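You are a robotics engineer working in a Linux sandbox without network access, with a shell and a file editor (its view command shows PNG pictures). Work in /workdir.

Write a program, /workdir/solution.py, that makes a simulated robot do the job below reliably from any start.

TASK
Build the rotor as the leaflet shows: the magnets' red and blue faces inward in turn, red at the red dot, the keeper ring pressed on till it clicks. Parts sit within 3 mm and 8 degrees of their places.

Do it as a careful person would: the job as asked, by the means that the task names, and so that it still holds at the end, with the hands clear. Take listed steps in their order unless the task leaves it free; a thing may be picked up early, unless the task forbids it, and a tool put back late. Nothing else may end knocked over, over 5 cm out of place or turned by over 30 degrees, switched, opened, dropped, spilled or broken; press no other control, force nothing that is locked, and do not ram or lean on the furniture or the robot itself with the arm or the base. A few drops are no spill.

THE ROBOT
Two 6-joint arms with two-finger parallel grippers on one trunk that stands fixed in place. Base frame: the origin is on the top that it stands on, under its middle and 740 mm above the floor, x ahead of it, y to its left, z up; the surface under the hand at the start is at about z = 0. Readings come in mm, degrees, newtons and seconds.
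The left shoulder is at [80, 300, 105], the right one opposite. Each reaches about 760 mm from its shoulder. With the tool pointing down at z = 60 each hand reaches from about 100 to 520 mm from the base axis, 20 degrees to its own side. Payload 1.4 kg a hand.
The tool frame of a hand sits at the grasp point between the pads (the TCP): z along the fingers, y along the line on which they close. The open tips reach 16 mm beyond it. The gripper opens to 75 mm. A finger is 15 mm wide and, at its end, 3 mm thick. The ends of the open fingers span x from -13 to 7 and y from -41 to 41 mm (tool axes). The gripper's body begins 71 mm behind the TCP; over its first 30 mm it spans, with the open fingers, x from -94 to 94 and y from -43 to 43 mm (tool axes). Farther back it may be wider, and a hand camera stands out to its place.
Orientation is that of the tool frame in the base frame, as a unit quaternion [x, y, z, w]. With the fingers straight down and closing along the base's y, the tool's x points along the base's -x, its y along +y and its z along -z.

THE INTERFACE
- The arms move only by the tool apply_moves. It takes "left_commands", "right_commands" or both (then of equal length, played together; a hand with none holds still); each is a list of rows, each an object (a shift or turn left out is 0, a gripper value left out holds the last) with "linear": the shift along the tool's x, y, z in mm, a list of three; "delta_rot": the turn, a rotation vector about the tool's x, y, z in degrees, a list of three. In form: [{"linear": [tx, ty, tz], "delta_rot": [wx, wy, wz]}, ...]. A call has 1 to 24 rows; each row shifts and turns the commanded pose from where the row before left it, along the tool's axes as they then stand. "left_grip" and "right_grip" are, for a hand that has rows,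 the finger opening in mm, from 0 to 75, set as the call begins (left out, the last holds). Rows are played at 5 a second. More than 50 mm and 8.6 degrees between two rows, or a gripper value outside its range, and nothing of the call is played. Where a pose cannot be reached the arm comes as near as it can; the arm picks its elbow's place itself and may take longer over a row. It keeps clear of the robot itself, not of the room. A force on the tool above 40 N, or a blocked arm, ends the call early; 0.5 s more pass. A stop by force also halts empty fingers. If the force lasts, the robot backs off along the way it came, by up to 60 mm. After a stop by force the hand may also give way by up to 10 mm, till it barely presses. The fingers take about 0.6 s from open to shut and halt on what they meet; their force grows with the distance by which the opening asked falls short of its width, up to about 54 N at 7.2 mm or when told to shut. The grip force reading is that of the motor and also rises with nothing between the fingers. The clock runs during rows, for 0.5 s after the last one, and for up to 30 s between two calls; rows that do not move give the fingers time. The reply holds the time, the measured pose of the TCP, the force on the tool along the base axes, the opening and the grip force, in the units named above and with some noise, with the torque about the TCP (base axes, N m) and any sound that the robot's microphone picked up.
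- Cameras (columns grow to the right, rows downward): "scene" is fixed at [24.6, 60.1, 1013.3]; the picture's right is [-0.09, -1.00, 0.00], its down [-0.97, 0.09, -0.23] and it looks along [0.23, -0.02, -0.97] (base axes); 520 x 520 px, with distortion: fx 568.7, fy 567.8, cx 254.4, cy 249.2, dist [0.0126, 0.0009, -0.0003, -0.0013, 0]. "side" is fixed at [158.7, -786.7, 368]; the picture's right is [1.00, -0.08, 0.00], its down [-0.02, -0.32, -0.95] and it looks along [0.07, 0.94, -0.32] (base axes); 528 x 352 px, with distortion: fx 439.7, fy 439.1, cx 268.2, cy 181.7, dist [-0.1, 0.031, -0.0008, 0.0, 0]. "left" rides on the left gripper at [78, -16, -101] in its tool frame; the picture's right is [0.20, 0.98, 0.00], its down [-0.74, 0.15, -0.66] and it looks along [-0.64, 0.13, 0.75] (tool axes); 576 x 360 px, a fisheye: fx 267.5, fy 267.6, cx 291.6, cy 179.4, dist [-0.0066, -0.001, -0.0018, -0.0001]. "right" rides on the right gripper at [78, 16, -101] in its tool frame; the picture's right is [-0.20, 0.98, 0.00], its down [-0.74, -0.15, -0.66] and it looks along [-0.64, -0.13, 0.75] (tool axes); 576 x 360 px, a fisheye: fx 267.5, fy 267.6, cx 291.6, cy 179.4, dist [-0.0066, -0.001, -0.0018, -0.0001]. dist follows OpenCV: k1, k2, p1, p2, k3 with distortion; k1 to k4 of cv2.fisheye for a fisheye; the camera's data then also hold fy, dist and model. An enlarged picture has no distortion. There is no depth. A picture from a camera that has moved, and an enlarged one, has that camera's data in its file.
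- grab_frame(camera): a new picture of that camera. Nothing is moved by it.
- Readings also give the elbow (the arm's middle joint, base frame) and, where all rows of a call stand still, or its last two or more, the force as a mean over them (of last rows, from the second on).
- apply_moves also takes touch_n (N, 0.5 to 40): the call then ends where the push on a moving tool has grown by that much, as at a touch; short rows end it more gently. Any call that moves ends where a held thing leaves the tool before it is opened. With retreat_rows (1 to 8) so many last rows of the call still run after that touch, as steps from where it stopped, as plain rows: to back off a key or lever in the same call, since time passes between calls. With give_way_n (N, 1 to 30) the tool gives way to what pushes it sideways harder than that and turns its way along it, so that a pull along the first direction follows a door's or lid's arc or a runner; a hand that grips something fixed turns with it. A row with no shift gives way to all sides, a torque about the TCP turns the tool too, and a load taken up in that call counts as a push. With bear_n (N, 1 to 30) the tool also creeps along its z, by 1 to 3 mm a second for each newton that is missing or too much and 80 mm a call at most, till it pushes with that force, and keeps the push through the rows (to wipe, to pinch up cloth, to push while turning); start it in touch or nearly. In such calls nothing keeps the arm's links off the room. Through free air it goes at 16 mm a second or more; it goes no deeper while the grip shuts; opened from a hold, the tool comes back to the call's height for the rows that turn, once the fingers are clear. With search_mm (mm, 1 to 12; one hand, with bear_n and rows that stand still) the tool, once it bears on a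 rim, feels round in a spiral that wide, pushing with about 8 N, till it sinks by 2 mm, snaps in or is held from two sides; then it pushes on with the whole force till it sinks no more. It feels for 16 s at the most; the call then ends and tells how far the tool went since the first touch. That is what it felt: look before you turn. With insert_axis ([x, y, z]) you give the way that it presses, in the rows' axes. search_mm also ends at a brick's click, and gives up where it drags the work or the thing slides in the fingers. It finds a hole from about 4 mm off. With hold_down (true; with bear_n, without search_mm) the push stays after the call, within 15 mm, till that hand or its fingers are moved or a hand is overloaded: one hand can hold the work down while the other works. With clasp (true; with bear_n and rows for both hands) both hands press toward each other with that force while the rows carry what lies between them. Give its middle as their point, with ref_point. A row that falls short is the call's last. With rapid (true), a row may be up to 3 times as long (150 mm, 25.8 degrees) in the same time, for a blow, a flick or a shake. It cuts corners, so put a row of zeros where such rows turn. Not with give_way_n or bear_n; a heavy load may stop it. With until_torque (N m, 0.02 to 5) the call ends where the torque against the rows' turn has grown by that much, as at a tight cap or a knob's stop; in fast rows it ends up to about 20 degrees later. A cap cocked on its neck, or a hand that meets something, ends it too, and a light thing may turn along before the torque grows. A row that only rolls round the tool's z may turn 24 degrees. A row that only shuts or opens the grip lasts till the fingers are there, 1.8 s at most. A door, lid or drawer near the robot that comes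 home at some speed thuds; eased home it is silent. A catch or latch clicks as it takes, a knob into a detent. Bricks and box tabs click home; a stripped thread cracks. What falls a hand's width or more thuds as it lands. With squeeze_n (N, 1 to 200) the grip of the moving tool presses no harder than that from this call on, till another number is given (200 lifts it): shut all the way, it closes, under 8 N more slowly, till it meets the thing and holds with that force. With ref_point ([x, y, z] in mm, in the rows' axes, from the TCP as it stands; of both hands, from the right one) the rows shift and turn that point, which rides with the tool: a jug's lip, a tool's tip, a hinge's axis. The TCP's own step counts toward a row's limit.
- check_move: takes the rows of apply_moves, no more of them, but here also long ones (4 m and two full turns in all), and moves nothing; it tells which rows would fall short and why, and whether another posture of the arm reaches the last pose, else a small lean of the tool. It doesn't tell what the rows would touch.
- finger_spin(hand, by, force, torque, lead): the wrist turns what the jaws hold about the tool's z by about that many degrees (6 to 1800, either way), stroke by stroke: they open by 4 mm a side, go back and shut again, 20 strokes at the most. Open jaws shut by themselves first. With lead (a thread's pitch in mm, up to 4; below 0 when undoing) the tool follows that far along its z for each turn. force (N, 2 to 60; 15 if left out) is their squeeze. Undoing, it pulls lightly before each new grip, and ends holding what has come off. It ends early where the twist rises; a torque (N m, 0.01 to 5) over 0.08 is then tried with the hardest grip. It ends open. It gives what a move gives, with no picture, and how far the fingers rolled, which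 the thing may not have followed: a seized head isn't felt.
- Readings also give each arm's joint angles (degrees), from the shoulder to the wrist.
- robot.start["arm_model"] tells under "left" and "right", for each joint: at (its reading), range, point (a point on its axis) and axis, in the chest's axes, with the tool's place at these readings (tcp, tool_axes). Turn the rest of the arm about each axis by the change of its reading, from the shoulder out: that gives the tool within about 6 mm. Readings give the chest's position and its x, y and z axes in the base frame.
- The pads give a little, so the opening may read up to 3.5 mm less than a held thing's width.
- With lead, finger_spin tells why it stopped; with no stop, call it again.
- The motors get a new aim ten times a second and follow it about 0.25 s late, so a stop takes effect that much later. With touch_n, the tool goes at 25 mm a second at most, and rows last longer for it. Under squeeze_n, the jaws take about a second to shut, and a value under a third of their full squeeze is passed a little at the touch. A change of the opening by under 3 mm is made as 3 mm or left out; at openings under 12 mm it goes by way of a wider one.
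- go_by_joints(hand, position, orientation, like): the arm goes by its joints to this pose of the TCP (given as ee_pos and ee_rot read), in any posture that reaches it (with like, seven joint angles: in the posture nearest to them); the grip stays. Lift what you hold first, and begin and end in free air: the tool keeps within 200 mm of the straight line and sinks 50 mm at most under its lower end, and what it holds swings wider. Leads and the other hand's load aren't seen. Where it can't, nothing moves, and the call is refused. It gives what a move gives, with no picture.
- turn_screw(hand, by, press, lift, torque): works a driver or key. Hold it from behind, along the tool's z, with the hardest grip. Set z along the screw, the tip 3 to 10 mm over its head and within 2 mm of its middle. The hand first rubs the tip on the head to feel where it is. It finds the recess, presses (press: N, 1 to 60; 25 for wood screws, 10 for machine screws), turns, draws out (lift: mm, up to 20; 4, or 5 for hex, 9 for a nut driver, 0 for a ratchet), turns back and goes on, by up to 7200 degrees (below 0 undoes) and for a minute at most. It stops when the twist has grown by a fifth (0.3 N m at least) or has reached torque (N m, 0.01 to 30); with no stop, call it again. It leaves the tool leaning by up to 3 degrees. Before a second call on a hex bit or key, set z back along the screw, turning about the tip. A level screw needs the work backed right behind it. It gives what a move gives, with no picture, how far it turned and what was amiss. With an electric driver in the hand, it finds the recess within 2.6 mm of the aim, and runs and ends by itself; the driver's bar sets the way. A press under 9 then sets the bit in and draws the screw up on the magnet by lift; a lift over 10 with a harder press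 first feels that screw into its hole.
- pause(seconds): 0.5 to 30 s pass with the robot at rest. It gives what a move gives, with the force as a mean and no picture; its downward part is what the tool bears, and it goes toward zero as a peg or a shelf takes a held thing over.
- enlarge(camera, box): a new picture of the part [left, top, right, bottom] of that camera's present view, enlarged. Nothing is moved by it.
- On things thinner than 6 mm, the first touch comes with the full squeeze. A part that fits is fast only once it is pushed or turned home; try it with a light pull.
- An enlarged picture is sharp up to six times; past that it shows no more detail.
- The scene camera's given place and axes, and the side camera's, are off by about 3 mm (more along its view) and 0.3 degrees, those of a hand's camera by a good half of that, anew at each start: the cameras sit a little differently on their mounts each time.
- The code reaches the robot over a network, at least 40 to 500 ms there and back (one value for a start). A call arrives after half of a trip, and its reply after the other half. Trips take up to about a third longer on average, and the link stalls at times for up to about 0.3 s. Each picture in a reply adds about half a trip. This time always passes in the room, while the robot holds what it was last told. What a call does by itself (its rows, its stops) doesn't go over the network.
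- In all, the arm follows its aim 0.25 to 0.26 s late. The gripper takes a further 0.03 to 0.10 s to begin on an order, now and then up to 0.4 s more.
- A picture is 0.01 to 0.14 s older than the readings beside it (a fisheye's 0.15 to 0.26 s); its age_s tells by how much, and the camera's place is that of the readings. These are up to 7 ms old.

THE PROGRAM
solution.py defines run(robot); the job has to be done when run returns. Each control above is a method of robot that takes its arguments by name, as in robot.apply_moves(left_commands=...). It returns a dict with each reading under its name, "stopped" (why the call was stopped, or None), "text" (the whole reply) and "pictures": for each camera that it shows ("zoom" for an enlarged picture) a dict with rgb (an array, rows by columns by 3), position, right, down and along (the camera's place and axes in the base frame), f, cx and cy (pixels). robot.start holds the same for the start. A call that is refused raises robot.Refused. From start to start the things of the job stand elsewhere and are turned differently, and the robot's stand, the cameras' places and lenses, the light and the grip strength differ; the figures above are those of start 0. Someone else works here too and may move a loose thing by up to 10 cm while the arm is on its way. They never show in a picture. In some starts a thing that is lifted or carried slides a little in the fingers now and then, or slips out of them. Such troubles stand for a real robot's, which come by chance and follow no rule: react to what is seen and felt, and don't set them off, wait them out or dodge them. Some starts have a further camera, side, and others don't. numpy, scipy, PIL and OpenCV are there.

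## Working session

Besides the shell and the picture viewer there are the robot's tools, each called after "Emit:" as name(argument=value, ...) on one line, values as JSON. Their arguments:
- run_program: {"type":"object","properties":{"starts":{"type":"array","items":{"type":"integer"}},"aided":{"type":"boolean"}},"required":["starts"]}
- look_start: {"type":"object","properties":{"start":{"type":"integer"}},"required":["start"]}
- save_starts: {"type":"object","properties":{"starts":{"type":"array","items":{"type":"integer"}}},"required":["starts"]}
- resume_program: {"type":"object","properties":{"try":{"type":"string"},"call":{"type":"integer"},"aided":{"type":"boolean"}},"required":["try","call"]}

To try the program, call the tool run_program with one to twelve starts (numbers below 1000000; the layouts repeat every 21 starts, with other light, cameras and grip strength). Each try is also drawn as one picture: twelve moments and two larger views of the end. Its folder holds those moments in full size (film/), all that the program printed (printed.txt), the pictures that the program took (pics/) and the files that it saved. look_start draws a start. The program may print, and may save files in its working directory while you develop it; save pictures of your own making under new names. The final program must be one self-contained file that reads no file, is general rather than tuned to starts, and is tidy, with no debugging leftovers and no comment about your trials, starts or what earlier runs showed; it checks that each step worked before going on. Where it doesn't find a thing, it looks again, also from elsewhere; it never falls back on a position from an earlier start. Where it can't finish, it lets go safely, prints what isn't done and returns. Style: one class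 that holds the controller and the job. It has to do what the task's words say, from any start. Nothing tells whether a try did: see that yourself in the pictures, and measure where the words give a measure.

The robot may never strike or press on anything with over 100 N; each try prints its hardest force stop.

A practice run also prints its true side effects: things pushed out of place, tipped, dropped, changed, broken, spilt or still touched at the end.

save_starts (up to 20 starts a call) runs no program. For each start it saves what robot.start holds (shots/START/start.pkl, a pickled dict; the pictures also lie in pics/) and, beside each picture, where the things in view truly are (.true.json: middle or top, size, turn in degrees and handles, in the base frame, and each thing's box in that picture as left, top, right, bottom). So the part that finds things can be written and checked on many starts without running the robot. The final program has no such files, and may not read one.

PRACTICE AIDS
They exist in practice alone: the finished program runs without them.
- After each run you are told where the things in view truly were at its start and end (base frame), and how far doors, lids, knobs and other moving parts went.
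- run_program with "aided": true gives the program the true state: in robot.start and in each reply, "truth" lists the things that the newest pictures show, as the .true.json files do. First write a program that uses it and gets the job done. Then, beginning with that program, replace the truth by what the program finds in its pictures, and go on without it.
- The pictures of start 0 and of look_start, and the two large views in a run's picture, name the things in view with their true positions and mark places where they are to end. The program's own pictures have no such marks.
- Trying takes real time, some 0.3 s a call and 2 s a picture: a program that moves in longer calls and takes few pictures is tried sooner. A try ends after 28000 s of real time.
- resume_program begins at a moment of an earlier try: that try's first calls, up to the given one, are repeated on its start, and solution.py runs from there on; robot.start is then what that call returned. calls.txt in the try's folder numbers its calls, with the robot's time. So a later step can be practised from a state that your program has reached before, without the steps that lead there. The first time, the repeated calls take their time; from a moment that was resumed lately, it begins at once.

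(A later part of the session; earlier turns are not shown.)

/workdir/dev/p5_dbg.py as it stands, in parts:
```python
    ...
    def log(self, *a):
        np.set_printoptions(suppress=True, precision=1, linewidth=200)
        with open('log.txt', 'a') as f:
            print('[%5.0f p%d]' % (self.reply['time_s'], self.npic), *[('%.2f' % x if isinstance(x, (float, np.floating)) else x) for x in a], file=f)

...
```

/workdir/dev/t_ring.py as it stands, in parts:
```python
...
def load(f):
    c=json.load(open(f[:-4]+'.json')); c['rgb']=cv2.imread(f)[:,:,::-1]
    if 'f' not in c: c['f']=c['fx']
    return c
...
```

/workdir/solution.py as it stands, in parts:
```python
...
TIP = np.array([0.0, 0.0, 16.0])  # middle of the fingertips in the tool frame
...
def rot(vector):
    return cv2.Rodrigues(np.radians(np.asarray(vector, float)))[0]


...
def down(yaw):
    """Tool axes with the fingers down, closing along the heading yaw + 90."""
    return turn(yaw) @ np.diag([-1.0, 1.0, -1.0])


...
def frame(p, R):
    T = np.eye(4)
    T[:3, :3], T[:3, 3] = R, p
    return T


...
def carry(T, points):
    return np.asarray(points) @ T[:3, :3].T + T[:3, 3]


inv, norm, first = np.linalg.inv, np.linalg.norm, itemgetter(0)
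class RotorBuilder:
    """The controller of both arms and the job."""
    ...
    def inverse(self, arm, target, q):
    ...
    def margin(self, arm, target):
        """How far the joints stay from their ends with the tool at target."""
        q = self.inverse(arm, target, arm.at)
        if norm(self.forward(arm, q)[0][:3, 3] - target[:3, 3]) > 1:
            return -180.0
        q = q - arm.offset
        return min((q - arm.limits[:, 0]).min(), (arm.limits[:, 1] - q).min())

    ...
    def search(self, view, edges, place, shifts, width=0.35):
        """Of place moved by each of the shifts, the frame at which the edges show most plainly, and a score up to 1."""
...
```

```bash
cd /workdir && d=runs/049_start46; sed -n '100,250p' $d/log.txt | grep -v "\] fit " | cut -c1-230; sed -n 66,80p $d/calls.txt | cut -c1-400
```

```text
[   94 p18] DROP 17.61
[   96 p18]   mv r 4 tip [ 242.3 -327.8   43.9] tilt [-0.1  0.3] yaw 90.5 w 4.00 F [0.0, -0.8, -2.0] 
[   97 p18]   mv r 2 tip [ 242.5 -327.8   44.2] tilt [0.1 0.3] yaw 90.6 w 13.00 F [1.2, -0.9, -1.1] 
[   97 p18] MISSED dropped on purpose
[   97 p18] STATE missed 51
[   99 p18]   mv r 4 tip [ 242.5 -327.9   44.2] tilt [0.1 0.3] yaw 90.6 w 25.10 F [-0.2, -1.1, -1.9] 
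[  101 p18]   mv r 4 tip [ 242.1 -326.8   71.9] tilt [0.1 0.3] yaw 90.8 w 25.10 F [1.0, 0.4, -0.9] 
[  102 p18]   mv r 2 tip [ 243.8 -328.7   61. ] tilt [-0.   0.1] yaw 90.3 w 30.10 F [-0.4, 1.2, 0.4] 
[  102 p19] register [-0.3 -0.1 -0.2] [0.4 0.1 0.1]
[  102 p20] pocket 0 0.00 0.74 [ 2.5  1.6 -0.1]
[  104 p20]   mv r 3 tip [ 242.7 -327.4   71.1] tilt [0.4 0.3] yaw 90.6 w 30.10 F [0.2, -0.5, -1.8] 
[  105 p20]   mv r 2 tip [ 243.3 -329.3   71.9] tilt [ 0.1 -0.1] yaw 89.9 w 23.90 F [-0.6, -0.8, -0.4] 
[  105 p21] register [-0.1 -1.1 -1.7] [ 0.8 -0.1  0. ]
[  108 p21]   mv r 4 tip [ 243.1 -328.    44.2] tilt [0.4 0.3] yaw 90.3 w 23.90 F [0.2, -0.2, 0.9] 
[  108 p21] try r 0 [-0.1  1.6 -0.8] bias [ 0.2  0.  -0.   0.   0.1  0.1] fr [2.2 5.8 4.1 5.  5.6 4.6]
[  108 p22] register [ 1.  -0.9  0.8] [ 0.  -0.1 -0.1]
[  110 p22]   mv r 2 tip [ 243.2 -328.5   43. ] tilt [-0.3 -0.2] yaw 90.1 w 23.90 F [0.9, 0.0, 1.2] 
[  110 p22] try r 0 [-0.2  1.3  1. ] bias [-0.   0.1 -0.   0.   0.  -0.1] fr [1.2 5.3 4.1 5.1 5.  3.1]
[  111 p22]   mv r 2 tip [ 242.8 -329.4   41.3] tilt [0.1 0.2] yaw 90.2 w 23.90 F [-0.5, 0.7, 1.0] 
[  111 p22] try r 1 [-0.4  0.3 -0.7] bias [-0.   0.  -0.   0.   0.  -0.1] fr [1.2 5.  4.1 5.1 4.7 2.9]
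[  113 p22]   mv r 5 tip [ 243.3 -330.    28.4] tilt [-0.   0.2] yaw 90.1 w 23.90 F [0.7, 1.2, 1.9] 
[  115 p22]   mv r 6 tip [ 243.3 -329.6   28.1] tilt [-0.   0.2] yaw 90.2 w 4.00 F [-1.1, 1.0, 0.9] 
[  117 p22]   mv r 8 tip [ 242.9 -329.3   70.3] tilt [0.  0.3] yaw 90.4 w 4.00 F [0.7, -0.8, -0.2] 
[  121 p22]   mv r 14 tip [376.8 -24.   73.9] tilt [ 0.1 -0.3] yaw 90.6 w 4.00 F [-3.5, -4.4, -1.9] 
[  121 p23] held 0.65 moved [-0.4  1.2 -1.9] [-16.   -0.5  -0.4]
[  121 p24] register [0.2 4.1 2.4] [-0.1  0.1  0.1]
[  124 p24]   mv r 7 tip [374.1 -19.9  63.8] tilt [-9.4 -2. ] yaw 90.6 w 4.00 F [-0.1, -0.2, 0.1] 
[  124 p24] try r 0 [ 0.2 -2.9 -5. ] bias [ 0.3  0.3 -0.3  0.3  0.3  0.2] fr [3.2 7.  6.1 7.1 6.7 4.9]
[  126 p24]   mv r 3 tip [373.3 -18.2  63.6] tilt [-9.6 -2.3] yaw 90.6 w 4.00 F [-1.7, -4.1, -1.7] 
[  126 p24] try r 1 [-0.8 -1.1 -5.1] bias [ 0.5  0.6 -0.6  0.6  0.6  0.5] fr [5.  9.  8.1 9.1 8.7 6.9]
[  127 p24]   mv r 3 tip [373.1 -14.6  63.8] tilt [-9.4 -2.9] yaw 90.4 w 4.00 F [-3.7, -6.1, -2.9] 
[  127 p24] try r 2 [-1.1  2.4 -5. ] bias [ 0.7  0.9 -0.9  0.9  0.9  0.8] fr [ 5.4 11.   8.1  9.9  9.9  8.1]
[  127 p25] held 0.83 moved [0.2 0.1 0.2] [ 0.2 -0.1 -0.2]
[  127 p26] register [1.8 2.2 1.2] [ 0.4 -0.5 -0.1]
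[  127 p26] line_up [ 1.7  7.5 -4.4] True
[  130 p26]   mv r 3 tip [370.6 -16.4  59.3] tilt [-10.6  -2.4] yaw 90.4 w 4.00 F [-0.8, -1.7, -0.9] 
[  130 p26] try r 0 [-3.6  0.9 -9.3] bias [ 0.7  1.2 -1.2  1.2  1.2  1. ] fr [ 5.4 13.   8.1  9.9  9.9  8.1]
[  131 p26]   mv r 3 tip [372.  -15.   62.4] tilt [-10.3  -3.2] yaw 90.3 w 4.00 F [-4.3, -6.9, -2.6] 
[  131 p26] try r 1 [-2.4  2.2 -6.2] bias [ 0.8  1.5 -1.5  1.5  1.5  1.2] fr [ 5.4 15.   8.1  9.9  9.9  8.1]
[  132 p26]   mv r 3 tip [370.8 -17.8  59.7] tilt [-11.2  -2.9] yaw 90.4 w 4.00 F [-0.9, -1.6, -0.4] 
[  132 p26] try r 2 [-3.6 -0.4 -8.9] bias [ 0.8  1.8 -1.8  1.8  1.8  1.4] fr [ 5.4 16.2  8.1  9.9  9.9  8.1]
[  132 p27] held 0.81 moved [0.1 0.5 0.3] [-0.1 -0.  -0.2]
[  132 p28] register [-0.2 -0.3  0.1] [-0.1 -0.   0. ]
[  132 p28] line_up [-2.8  0.8 -9.1] True
[  135 p28]   mv r 3 tip [370.4 -18.7  57.7] tilt [-11.8  -2.9] yaw 90.3 w 4.00 F [-3.4, -3.2, -1.5] 
[  135 p28] try r 0 [ -4.   -1.6 -10.7] bias [ 0.8  2.1 -2.1  2.1  2.1  1.4] fr [ 5.4 16.2  8.1  9.9  9.9  8.1]
[  136 p28]   mv r 3 tip [370.9 -20.5  55.2] tilt [-12.1  -2.6] yaw 90.2 w 4.00 F [-1.6, -2.5, -0.8] 
[  136 p28] try r 1 [ -3.4  -3.3 -13.2] bias [ 0.9  2.4 -2.4  2.4  2.4  1.5] fr [ 5.4 16.2  8.1  9.9  9.9  8.1]
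[  138 p28]   mv r 3 tip [371.8 -19.1  55.1] tilt [-12.5  -3.2] yaw 90.3 w 4.00 F [-2.6, -4.8, -2.3] 
[  138 p28] try r 2 [ -2.7  -1.8 -13.3] bias [ 0.9  2.5 -2.5  2.5  2.5  1.5] fr [ 5.4 16.2  8.1  9.9  9.9  8.1]
[  138 p29] held 0.83 moved [ 0.  -0.4  0.4] [-0.1 -0.1 -0. ]
[  138 p30] register [ 0.3 -0.4  0. ] [ 0.  -0.1 -0.1]
[  138 p30] line_up [ -1.3  -0.4 -13.4] True
[  140 p30]   mv r 3 tip [372.3 -21.8  53.5] tilt [-12.8  -3. ] yaw 90.4 w 4.00 F [-2.4, -3.7, -0.9] 
[  140 p30] try r 0 [ -2.1  -4.1 -14.5] bias [ 1.   2.5 -2.5  2.5  2.5  1.6] fr [ 5.4 16.2  8.1  9.9  9.9  8.1]
[  141 p30]   mv r 3 tip [369.  -22.3  51. ] tilt [-13.5  -2.8] yaw 90.5 w 4.00 F [-1.0, -2.9, -0.9] 
[  141 p30] try r 1 [ -5.3  -4.4 -17. ] bias [ 0.9  2.5 -2.5  2.5  2.5  1.6] fr [ 5.1 16.2  8.1  9.9  9.9  8.1]
[  143 p30]   mv r 3 tip [374.1 -24.4  52.9] tilt [-13.1  -3. ] yaw 90.3 w 4.00 F [-2.7, -3.8, -1.9] 
[  143 p30] try r 2 [ -0.3  -6.6 -15.2] bias [ 1.1  2.5 -2.5  2.5  2.5  1.8] fr [ 4.1 16.2  8.1  9.9  9.9  8.1]
[  143 p31] held 0.85 moved [0.  0.1 0.4] [ 0.1  0.  -0.1]
[  143 p32] register [-1.6  1.8  0. ] [-0.  -0.   0.2]
[  143 p32] line_up [ -1.   -3.7 -15.2] True
[  145 p32]   mv r 3 tip [369.1 -22.3  51.3] tilt [-13.4  -2.7] yaw 90.3 w 4.00 F [-0.7, -1.5, -1.8] 
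[  145 p32] try r 0 [ -5.3  -4.5 -16.4] bias [ 1.1  2.5 -2.5  2.5  2.5  1.7] fr [ 4.  16.2  8.1  9.9  9.9  7.6]
[  147 p32]   mv r 3 tip [373.3 -22.4  54. ] tilt [-12.9  -3.1] yaw 91.0 w 4.00 F [-2.6, -2.4, -2.7] 
[  147 p32] try r 1 [ -1.2  -4.7 -13.7] bias [ 1.1  2.5 -2.5  2.5  2.5  2. ] fr [ 3.6 16.2  8.1  9.9  9.9  6. ]
[  148 p32]   mv r 3 tip [371.3 -20.2  53.7] tilt [-12.9  -3.2] yaw 90.6 w 4.00 F [-4.3, -7.1, -2.4] 
[  148 p32] try r 2 [ -3.2  -2.6 -13.9] bias [ 1.1  2.5 -2.5  2.5  2.5  2. ] fr [ 3.5 16.2  8.1  9.9  9.9  6.2]
[  148 p33] held 0.85 moved [-0.2 -0.4 -0. ] [0.  0.1 0.2]
[  148 p34] register [ 1.4 -1.8 -0. ] [-0.  -0.1 -0.2]
[  148 p34] line_up [ -0.6  -2.7 -14.4] True
[  150 p34]   mv r 3 tip [374.2 -15.7  46. ] tilt [-12.4  -3.1] yaw 90.3 w 4.00 F [-4.8, -8.6, -2.3] 
[  150 p34] mid [ 0.9 -3.7 12.9]
[  152 p34]   mv r 3 tip [375.4 -20.6  41.3] tilt [-13.7  -2.9] yaw 89.6 w 4.00 F [-14.0, -15.8, 0.1] 
[  153 p34]   mv r 2 tip [373.3 -17.8  40.9] tilt [-13.5  -2.7] yaw 89.8 w 4.00 F [-4.7, -2.7, 4.3] 
[  153 p35] register [0.4 0.2 1.4] [-0.2 -0.2  0. ]
[  153 p35] low [ 1.4 -1.6  9.2] 40.96
[  155 p35]   mv r 2 tip [377.6 -17.9  41.7] tilt [-8.8 -4.5] yaw 89.6 w 4.00 F [4.9, 6.3, 2.4] 
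[  156 p35]   mv r 4 tip [373.5 -17.8  41.2] tilt [-8.7 -3.4] yaw 89.6 w 13.90 F [1.7, 3.3, 2.7] 
[  158 p35]   mv r 5 tip [373.1 -20.9  56.8] tilt [-4.8 -2.9] yaw 89.7 w 13.90 F [2.8, 4.5, -0.1] 
[  159 p35]   mv r 3 tip [371.4 -23.2  58.3] tilt [-0.7 -2.2] yaw 89.9 w 13.90 F [2.0, 2.5, 0.6] 
[  161 p35]   mv r 2 tip [371.4 -23.3  58.2] tilt [-0.7 -2.2] yaw 89.8 w 29.80 F [1.0, 3.1, 0.1] 
[  161 p36] register [-5.8 -3.5 -4.6] [-0.   1.   0.4]
[  161 p37] pocket 0 0.00 0.94 [-0.5 -0.6 -0.2]
[  161 p37] DONE 0
[  163 p37]   mv r 3 tip [362.7 -30.8  57.8] tilt [ 3.7 -0.7] yaw 90.1 w 29.80 F [1.3, 2.6, -0.3] 
[  169 p37]   mv r 24 tip [ 250.5 -528.4   71.1] tilt [6.9 0.3] yaw -45.0 w 29.80 F [-2.8, 2.8, -0.7] 
[  174 p37]   mv l 22 tip [241.7 161.   69.9] tilt [-0.2  0.7] yaw -89.9 w 23.90 F [-0.7, 2.0, -0.7] 
[  174 p38] register [ 0.3  5.2 -6.1] [-0.3 -0.2  0.2]
[  176 p38]   mv l 3 tip [241.2 165.6  41.2] tilt [1.1 0.5] yaw -89.7 w 23.90 F [2.5, -1.4, 0.9] 
[  176 p38] try l 0 [-0.7  2.2 -3.8] bias [-0.  -0.3 -0.1  0.  -0.1 -0. ] fr [ 2.  11.6  7.1  9.9  8.7  4.2]
[  177 p38]   mv l 2 tip [242.7 161.   48.1] tilt [-1.3 -0.2] yaw -90.0 w 23.90 F [0.7, -0.8, -1.4] 
[  177 p38] try l 1 [ 0.6 -1.7  3.1] bias [ 0.1 -0.  -0.   0.   0.1  0.1] fr [2.  9.9 6.8 9.9 7.2 3.4]
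[  178 p38]   mv l 2 tip [240.9 165.1  43.3] tilt [0.7 0.5] yaw -89.9 w 23.90 F [-0.5, 0.9, 0.8] 
[  178 p38] try l 2 [-0.9  1.9 -1.7] bias [ 0.1 -0.1 -0.1 -0.1  0.1  0.1] fr [2.  9.  6.7 9.6 6.8 3.5]
[  179 p38]   mv l 2 tip [242.5 160.5  46.2] tilt [-0.8 -0.2] yaw -89.8 w 23.90 F [1.4, -0.5, -1.0] 
[  179 p38] try l 3 [ 0.4 -2.4  1.2] bias [ 0.1 -0.1 -0.   0.   0.2  0.1] fr [2.  8.4 6.6 9.1 6.  3.4]
[  180 p38]   mv l 2 tip [240.3 165.6  45.3] tilt [0.7 0.5] yaw -90.0 w 23.90 F [-1.1, 1.2, 0.4] 
[  180 p38] try l 4 [-1.6  2.3  0.3] bias [ 0.1 -0.1  0.  -0.2  0.1  0.1] fr [2.  8.  6.8 7.6 5.6 3.3]
[  180 p39] register [ 1.  -1.4  0. ] [-0.4 -0.2 -0.1]
[  182 p39]   mv l 2 tip [242.5 162.   42. ] tilt [-0.1 -0. ] yaw -89.9 w 23.90 F [0.2, -0.6, 0.5] 
[  182 p39] try l 0 [ 0.5 -1.  -0. ] bias [ 0.1 -0.2  0.1 -0.2  0.1  0.1] fr [2.  8.  7.1 7.4 5.5 3.3]
[  183 p39]   mv l 2 tip [241.1 164.2  41.8] tilt [-0.  0.] yaw -89.7 w 23.90 F [1.6, -0.7, 0.0] 
[  183 p39] try l 1 [-0.9  1.1 -0.2] bias [ 0.1 -0.1 -0.  -0.2  0.1  0.1] fr [2.  7.5 6.5 7.4 5.6 3.3]
[  184 p39]   mv l 2 tip [243.8 161.4  41.9] tilt [-0.1 -0. ] yaw -90.0 w 23.90 F [-1.6, 2.0, -0.9] 
[  184 p39] try l 2 [ 1.8 -1.6 -0.1] bias [ 0.1 -0.2  0.1 -0.2  0.2  0.1] fr [2.  6.7 5.7 7.5 5.6 3.2]
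[  186 p39]   mv l 2 tip [240.7 163.5  41.2] tilt [0.2 0.1] yaw -89.7 w 23.90 F [2.2, -1.1, 0.6] 
[  186 p39] try l 3 [-1.3  0.4 -0.8] bias [ 0.1 -0.2  0.  -0.2  0.1  0. ] fr [2.  6.8 5.4 7.4 5.6 2.6]
[  187 p39]   mv l 2 tip [242.3 163.4  41.3] tilt [-0.  -0.1] yaw -89.6 w 23.90 F [0.0, 0.5, -0.9] 
[  187 p39] try l 4 [ 0.3  0.4 -0.7] bias [ 0.1 -0.2 -0.  -0.1  0.1 -0. ] fr [1.8 6.8 5.7 7.3 5.6 3. ]
[  188 p39]   mv l 5 tip [241.9 162.7  28.9] tilt [-0.  0.] yaw -90.1 w 23.90 F [0.4, 0.2, 0.7] 
[  191 p39]   mv l 6 tip [241.9 163.1  28.7] tilt [0.1 0. ] yaw -90.3 w 4.00 F [-0.8, -0.7, 0.1] 
[  191 p39] DROP 28.00
[  192 p39]   mv l 5 tip [242.5 163.9  57.6] tilt [ 0. -0.] yaw -90.2 w 4.00 F [0.2, -1.4, -1.8] 
[  194 p39]   mv l 2 tip [242.3 163.5  57.6] tilt [ 0.1 -0. ] yaw -90.3 w 13.00 F [0.5, 0.5, -1.8] 
[  194 p39] MISSED dropped on purpose
[  194 p39] STATE missed 124
66 117.2 s apply_moves
67 120.8 s apply_moves
68 121.1 s enlarge
69 121.8 s grab_frame
70 124.2 s apply_moves
71 125.7 s apply_moves
72 127.1 s apply_moves
73 127.4 s enlarge
74 127.9 s grab_frame
75 129.5 s apply_moves
76 130.9 s apply_moves
77 132.3 s apply_moves
78 132.6 s enlarge
79 133.1 s grab_frame
80 134.7 s apply_moves
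```

```bash
cd /workdir && grep -rh "joints allow" runs/*/printed.txt runs/*/log.txt 2>/dev/null | sort | uniq -c | sort -rn | head -10 | cut -c1-400; grep -rh "out of reach" runs/*/log.txt | sed 's/.*!!/!!/' | sed 's/[0-9][0-9]*/N/g' | sort | uniq -c | sort -rn | head | cut -c1-500; grep -rh '!!' runs/*/log.txt | sed 's/^[^!]*!!/!!/' | sed 's/-\?[0-9][0-9.]*/N/g' | sort | uniq -c | sort -rn | head -30 | cut -c1-330
```

```text
      1 right joints allow a turn about the tool's z of: [110.0, -130.0]
      1 left joints allow a turn about the tool's z of: [210.0, -30.0]
      1 left joints allow a turn about the tool's z of: [120.0, -120.0]
      1 dict_keys(['stopped', 'text', 'time_s', 'left_ee_pos', 'left_ee_rot', 'left_wrist_force', 'left_moment', 'left_gripper_width', 'left_gripper_force', 'left_joint angles', 'left_elbow', 'right_ee_pos', 'right_ee_rot', 'right_wrist_force', 'right_moment', 'right_gripper_width', 'right_gripper_force', 'right_joint angles', 'right_elbow', "left joints allow a turn about the tool's z of", 'chest
      1 [  612 p1] BEAR 8  0.9, 8.8] | right_mean force: [1.69, 0.56, 9.25] | right_moment: [0.0, -0.05, -0.04] | right_gripper_width: 0.0 | right_gripper_force: 41.8 | right_joint angles: [44.8, 21.2, 0.0, 93.7, 67.4, 87.5, 99.8] | right_elbow: [142.0, -218.9, 351.0] | right joints allow a turn about the tool's z of: [10.0, -230.0] | chest position: [0.1, -0.0, 105.0] | chest axes: [[1.0, 0.0, 0.
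    240 !!right hand out of reach, approached as far as the arm can: row N (row N: the arm would meet the robot's body; short by N.N mm and N.N degrees)
     26 !!left hand out of reach, approached as far as the arm can: row N (row N: joint N at its end (N is at the shoulder); short by N.N mm and N.N degrees)
     17 !!stops so far: N
     13 !!right hand out of reach, approached as far as the arm can: row N (row N: joint N at its end (N is at the shoulder); short by N.N mm and N.N degrees)
      6 !!left hand out of reach, approached as far as the arm can: row N (row N: the arm would meet the robot's body; short by N.N mm and N.N degrees)
      4 !!right hand out of reach, approached as far as the arm can: row N (row N: the arm can't take that pose from this posture; short by N.N mm and N.N degrees)
      1 right hand out of reach, approached as far as the arm can: row N (row N: joint N at its end (N is at the shoulder); short by N.N mm and N.N degrees)
      1 !!left hand out of reach, approached as far as the arm can: row N (row N: the arm can't take that pose from this posture; short by N.N mm and N.N degrees)
    440 !!stops so far: N, the hardest at N N
    240 !!right hand out of reach, approached as far as the arm can: row N (row N: the arm would meet the robot's body; short by N mm and N degrees)
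    122 !!stops so far: N
     78 !!heard: snap
     26 !!left hand out of reach, approached as far as the arm can: row N (row N: joint N at its end (N is at the shoulder); short by N mm and N degrees)
     17 !!right hand out of reach, approached as far as the arm can: row N (row N: the arm would meet the other arm; short by N mm and N degrees) !!stops so far: N
     13 !!right hand out of reach, approached as far as the arm can: row N (row N: joint N at its end (N is at the shoulder); short by N mm and N degrees)
      6 !!left hand out of reach, approached as far as the arm can: row N (row N: the arm would meet the robot's body; short by N mm and N degrees)
      4 !!right hand out of reach, approached as far as the arm can: row N (row N: the arm can't take that pose from this posture; short by N mm and N degrees)
      1 !!left hand out of reach, approached as far as the arm can: row N (row N: the arm can't take that pose from this posture; short by N mm and N degrees)
```

```bash
cd /workdir && cat > dev/t_lim.py <<'E'
import sys,pickle,subprocess
sys.path.insert(0,'/workdir')
import numpy as np, solution as S
from solution import *
np.set_printoptions(suppress=True,precision=1,linewidth=200)
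b=RotorBuilder.__new__(RotorBuilder)
b.__dict__.update(pickle.load(open('runs/049_start46/state_missed_51.pkl','rb')))
arm=b.arms['right']
print(arm.limits.T, arm.offset, arm.at)
for t in (0,-4,-8,-10,-12,-16,-20):
    R=rot([t,0,0])@down(90.6)
    T=frame(np.array([374,-20,69])-R@TIP,R)
    q=b.inverse(arm,T,arm.at)
    print(t,q,q-arm.offset,b.margin(arm,T))
E
python3 dev/t_lim.py; ls runs/049_start46 | grep -v "^fit_"; head -c 1500 runs/049_start46/printed.txt
```

```text
[[-148.  -88.    2.  -88.    2. -118.]
 [ 173.  118.  175.   88.  178.  118.]] [-2.3  5.4 -2.8  0.9 -0.3 -1.6] [ 0.5 26.1 73.9 81.1 89.2  0.6]
0 [ 45.9  43.   54.5  82.5  90.  -44.7] [ 48.2  37.6  57.3  81.6  90.3 -43.1] 6.43532601628732
-4 [ 47.   47.5  47.6  87.9  92.7 -43.5] [ 49.3  42.   50.4  87.   93.  -41.9] 1.014792960520424
-8 [ 48.   52.7  39.1  94.2  95.3 -42.3] [ 50.3  47.3  41.9  93.2  95.7 -40.7] -5.237231950959142
-10 [ 48.5  56.   33.7  97.9  96.6 -41.6] [ 50.8  50.5  36.5  97.   96.9 -40. ] -8.979839932386625
-12 [ 49.   60.2  26.2 102.7  97.8 -41. ] [ 51.3  54.8  29.1 101.8  98.2 -39.4] -13.773509297750138
-16 [ 49.9  68.6  11.6 112.2 100.2 -39.6] [ 52.2  63.1  14.5 111.2 100.5 -38. ] -180.0
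-20 [ 50.7  70.9   9.7 115.2 102.5 -38.1] [ 53.   65.4  12.5 114.3 102.8 -36.5] -180.0
calls.txt
film
film.png
log.txt
looks.pkl
pics
printed.txt
solution.py
state_missed_124.pkl
state_missed_174.pkl
state_missed_309.pkl
state_missed_334.pkl
state_missed_474.pkl
state_missed_51.pkl
Fitted.
```

```bash
cd /workdir && python3 - <<'E'
import glob,re,os
import numpy as np
rows=[]
for d in sorted(glob.glob('runs/0[1-4]*')):
    f=d+'/log.txt'
    if not os.path.exists(f): continue
    t=open(f).read()
    if 'DROP' in t: continue
    n=0
    for m in re.finditer(r'\[\s*(\d+) p\d+\] held ([\d.]+) moved \[([^\]]*)\] \[([^\]]*)\]',t):
        p=np.array(m[3].split(),float); r=np.array(m[4].split(),float); n+=1
        if abs(r).max()>6 or abs(p).max()>4: rows.append((d,m[1],m[2],p,r))
for r in rows: print(*r)
print(len(rows))
E
```

```text
runs/019_start10 271 0.62 [ 1.  -1.3 -4.2] [ 1.2 -1.7  0.3]
runs/019_start10 288 0.48 [-0.9  1.3 -1.2] [-8.7 -0.  -0.1]
runs/019_start10 323 0.74 [ 0.8 -1.6 -0.2] [8.5 1.7 0.3]
runs/023_start32 189 0.79 [ 0.3 -2.2 -4.1] [-0.7  0.2 -0.2]
4
```

```bash
cd /workdir && d=runs/049_start42; grep -n "STATE\|MISSED\|DROP\|DONE\|STRAY" $d/log.txt | cut -c1-220; grep -n "out of reach" $d/log.txt | head -5 | cut -c1-300; d=runs/049_start43; grep -n "STATE\|MISSED\|DROP\|DONE\|STRAY\|pocket" $d/log.txt | cut -c1-220; grep -h "\] pocket" runs/03*/log.txt runs/04*/log.txt | awk '{for(i=1;i<=NF;i++) if($i=="pocket") printf "%.1f\n", int($(i+3)*20)/20}' | sort | uniq -c
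```

```text
129:[  106 p21] DROP 17.69
132:[  109 p21] MISSED dropped on purpose
133:[  109 p21] STATE missed 60
189:[  158 p33] DONE 0
203:[  172 p35] DROP 27.72
206:[  175 p35] MISSED dropped on purpose
207:[  175 p35] STATE missed 104
276:[  224 p51] DONE 2
289:[  240 p53] DROP 35.07
292:[  243 p53] MISSED dropped on purpose
293:[  243 p53] STATE missed 152
349:[  282 p64] DONE 4
375:[  320 p68] DROP late [-5.2  3.3  8.6]
378:[  324 p68] MISSED dropped on purpose
379:[  324 p68] STATE missed 199
429:[  378 p81] STRAY at [293.1  18.1  29.2] [-100.    0.   -0.] w 24.00 tool [293.1  18.1  25.4] 20.95 7.00 put [ 325.8 -322.1   -1.3] 45.00 7.00
494:[  447 p86] STRAY at [ 324.  -323.4    2.5] [-100.   -0.    0.] w 24.00 tool [ 318.3 -329.     1.4] -135.76 38.00 put [ 290.9 -322.1   20. ] 0.00 52.00
571:[  524 p91] STRAY at [ 295.4 -320.9   15. ] [ -0.  -0. 100.] w 5.00 tool [ 295.4 -320.9   23.5] 89.24 0.00 put
624:[  566 p101] DONE 6
643:[  592 p105] DROP late [-5.6  1.1  4.6]
646:[  596 p105] MISSED dropped on purpose
647:[  596 p105] STATE missed 343
688:[  630 p116] STRAY at [348.8  14.2  35. ] [86.7  0.5 49.9] w 24.00 tool [351.2  12.3  37.5] 140.21 7.00 put [ 323.6 -360.3   12.2] 44.83 7.00
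757:[  698 p121] STRAY at [ 325.6 -358.9    2.5] [100.   0.   0.] w 24.00 tool [ 320.1 -364.6    1.4] -133.85 38.00 put [ 290.9 -322.1   20. ] 0.00 52.00
778:[  733 p122] MISSED the hand meets something on its way down
779:[  733 p122] STATE missed 413
828:[  787 p132] STRAY at [ 320.2 -357.6    2.5] [100.   0.   0.] w 24.00 tool [ 314.4 -363.1    1.4] -136.65 38.00 put [ 290.9 -322.1   20. ] 0.00 52.00
962:[  924 p145] STRAY at [ 275.  -317.2   11.2] [86.6  8.1 49.3] w 24.00 tool [ 283.2 -321.3   12.8] -12.15 0.00 put [ 359.  -330.8   12.1] -92.63 0.00
997:[  958 p147] MISSED the fingers did not close on the part
998:[  958 p147] STATE missed 553
1079:[ 1041 p161] STRAY at [ 300.9 -315.5   15. ] [  0.  -0. 100.] w 5.00 tool [ 300.9 -315.5   23.5] 95.24 7.00 put
1117:[ 1076 p162] MISSED the fingers did not close on the part
1118:[ 1076 p162] STATE missed 652
1198:[ 1159 p176] STRAY at [ 301.8 -316.7   15. ] [  0.  -0. 100.] w 5.00 tool [ 301.8 -316.7   23.5] 94.46 7.00 put
1235:[ 1192 p177] MISSED the fingers did not close on the part
1236:[ 1192 p177] STATE missed 750
1315:[ 1272 p191] STRAY at [ 301.4 -316.7   15. ] [  0.  -0. 100.] w 5.00 tool [ 301.4 -316.7   23.5] 94.92 7.00 put
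1352:[ 1305 p192] MISSED the fingers did not close on the part
1353:[ 1305 p192] STATE missed 848
512:[  480 p87]   mv r 10 tip [ 294.3 -322.6   82.6] tilt [ -0.9 -51.5] yaw -7.2 w 22.80 F [1.3, -2.7, 2.4]  !!right hand out of reach, approached as far as the arm can: row 9 (row 9: the arm would meet the robot's body; short by 1.0 mm and 4.0 degrees)
550:[  510 p87]   mv r 7 tip [ 294.  -323.3   73.9] tilt [ -0.2 -53.6] yaw 0.5 w 38.80 F [0.9, 0.6, -3.7]  !!right hand out of reach, approached as far as the arm can: row 6 (row 6: the arm would meet the robot's body; short by 4.0 mm and 0.0 degrees)
775:[  731 p122]   mv r 10 tip [ 294.1 -326.7   78.7] tilt [ -1.7 -47.7] yaw -19.2 w 22.80 F [-0.9, -1.8, 1.9]  !!right hand out of reach, approached as far as the arm can: row 7 (row 7: the arm would meet the robot's body; short by 2.0 mm and 4.0 degrees)
776:[  733 p122]   mv r 5 tip [ 294.7 -326.    79.9] tilt [ -1.7 -48.1] yaw -18.6 w 22.80 F [1.2, 0.0, 1.6]  !!right hand out of reach, approached as far as the arm can: row 1 (row 1: the arm would meet the robot's body; short by 6.0 mm and 3.0 degrees)
844:[  819 p133]   mv r 10 tip [ 294.1 -323.    82.4] tilt [ -1.3 -51.7] yaw -7.3 w 22.80 F [1.2, 0.0, 0.1]  !!right hand out of reach, approached as far as the arm can: row 9 (row 9: the arm would meet the robot's body; short by 2.0 mm and 4.0 degrees)
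108:[   83 p20] DROP 19.12
111:[   86 p20] MISSED dropped on purpose
112:[   86 p20] STATE missed 51
119:[   91 p22] pocket 0 0.00 0.56 [-1.4  1.5  0.1]
127:[  101 p24] pocket 0 0.00 0.00 [2.4 1.2 0. ]
134:[  105 p26] pocket 0 0.00 0.00 [ 1.2 -1.5  0. ]
161:[  125 p33] STRAY at [229.2 229.5  27.3] [-2.  96.3 27. ] w 5.00 tool [229.2 221.6  34. ] -91.72 0.00 put [352.4 225.8  20.1] 89.68 25.00
220:[  190 p38] STRAY at [346.  225.2   2.5] [-100.   -0.   -0.] w 24.00 tool [346.  225.2  -1.7] 3.11 0.00 put [362.  217.9  -1.7] 90.00 0.00
278:[  244 p42] STRAY at [362.5 217.    2.5] [-100.   -0.   -0.] w 24.00 tool [362.5 225.    1.4] 89.97 38.00 put [362.  216.8  20. ] -90.00 52.00
341:[  307 p47] STRAY at [360.1 217.7  15. ] [ -0.  -0. 100.] w 5.00 tool [360.1 217.7  23.5] 0.62 0.00 put
393:[  344 p57] pocket 0 0.00 0.94 [-1.2  0.5 -0.3]
394:[  344 p57] DONE 0
408:[  355 p59] DROP 26.59
411:[  358 p59] MISSED dropped on purpose
412:[  358 p59] STATE missed 210
419:[  363 p61] pocket 0 0.00 1.00 [-0.9 -0.1 -0.4]
471:[  397 p72] pocket 0 0.00 0.91 [-1.   0.5 -0.3]
472:[  397 p72] DONE 2
488:[  412 p74] DROP 38.40
491:[  415 p74] MISSED dropped on purpose
492:[  415 p74] STATE missed 256
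498:[  418 p76] pocket 0 0.00 0.97 [-0.2  0.8  0.3]
554:[  455 p87] pocket 0 0.00 0.94 [-0.1  1.1 -0.3]
555:[  455 p87] DONE 4
578:[  486 p91] DROP late [3.3 0.5 8.6]
581:[  490 p91] MISSED dropped on purpose
582:[  490 p91] STATE missed 309
589:[  499 p93] pocket 0 0.00 0.24 [ 2.2  1.6 -0.3]
597:[  509 p95] pocket 0 0.00 0.79 [ 1.2 -1.4 -0.1]
598:[  509 p95] DONE 6
622:[  540 p99] DROP late [-0.6  1.7  0.7]
625:[  543 p99] MISSED dropped on purpose
626:[  543 p99] STATE missed 337
633:[  549 p101] pocket 0 0.00 0.15 [ 1.5 -0.6 -0. ]
640:[  555 p103] pocket 0 0.00 0.00 [ 1.8 -0.6  0. ]
647:[  559 p105] pocket 0 0.00 0.00 [-2.4 -1.5  0. ]
665:[  573 p110] STRAY at [335.1  56.   28.9] [-100.   -0.    0.] w 30.00 tool [332.5  61.4  25.1] -63.96 7.00 put [356.  325.9  -1.3] -0.00 7.00
684:[  601 p112] MISSED a part slipped out of the fingers
685:[  601 p112] STATE missed 370
691:[  609 p114] pocket 0 0.00 0.32 [ 2.6 -1.7 -0.6]
698:[  616 p116] pocket 0 0.00 0.00 [ 1.8 -1.5 -0. ]
705:[  619 p118] pocket 0 0.00 0.00 [ 0.6 -1.5  0. ]
733:[  642 p125] STRAY at [346.3 184.8   4.3] [-100.    0.    0.] w 24.00 tool [350.5 191.6   3.2] 58.84 38.00 put [362.  216.8  20. ] -90.00 52.00
805:[  710 p131] STRAY at [362.5 216.3  15. ] [ -0.  -0. 100.] w 5.00 tool [362.5 216.3  23.5] 0.95 0.00 put
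858:[  750 p141] pocket 0 0.00 0.91 [-1.   0.8 -0.2]
859:[  750 p141] DONE 8
    320 0.0
     95 0.1
    131 0.2
     23 0.3
      6 0.4
      2 0.6
      1 0.7
     23 0.8
    156 0.9
     26 1.0
```

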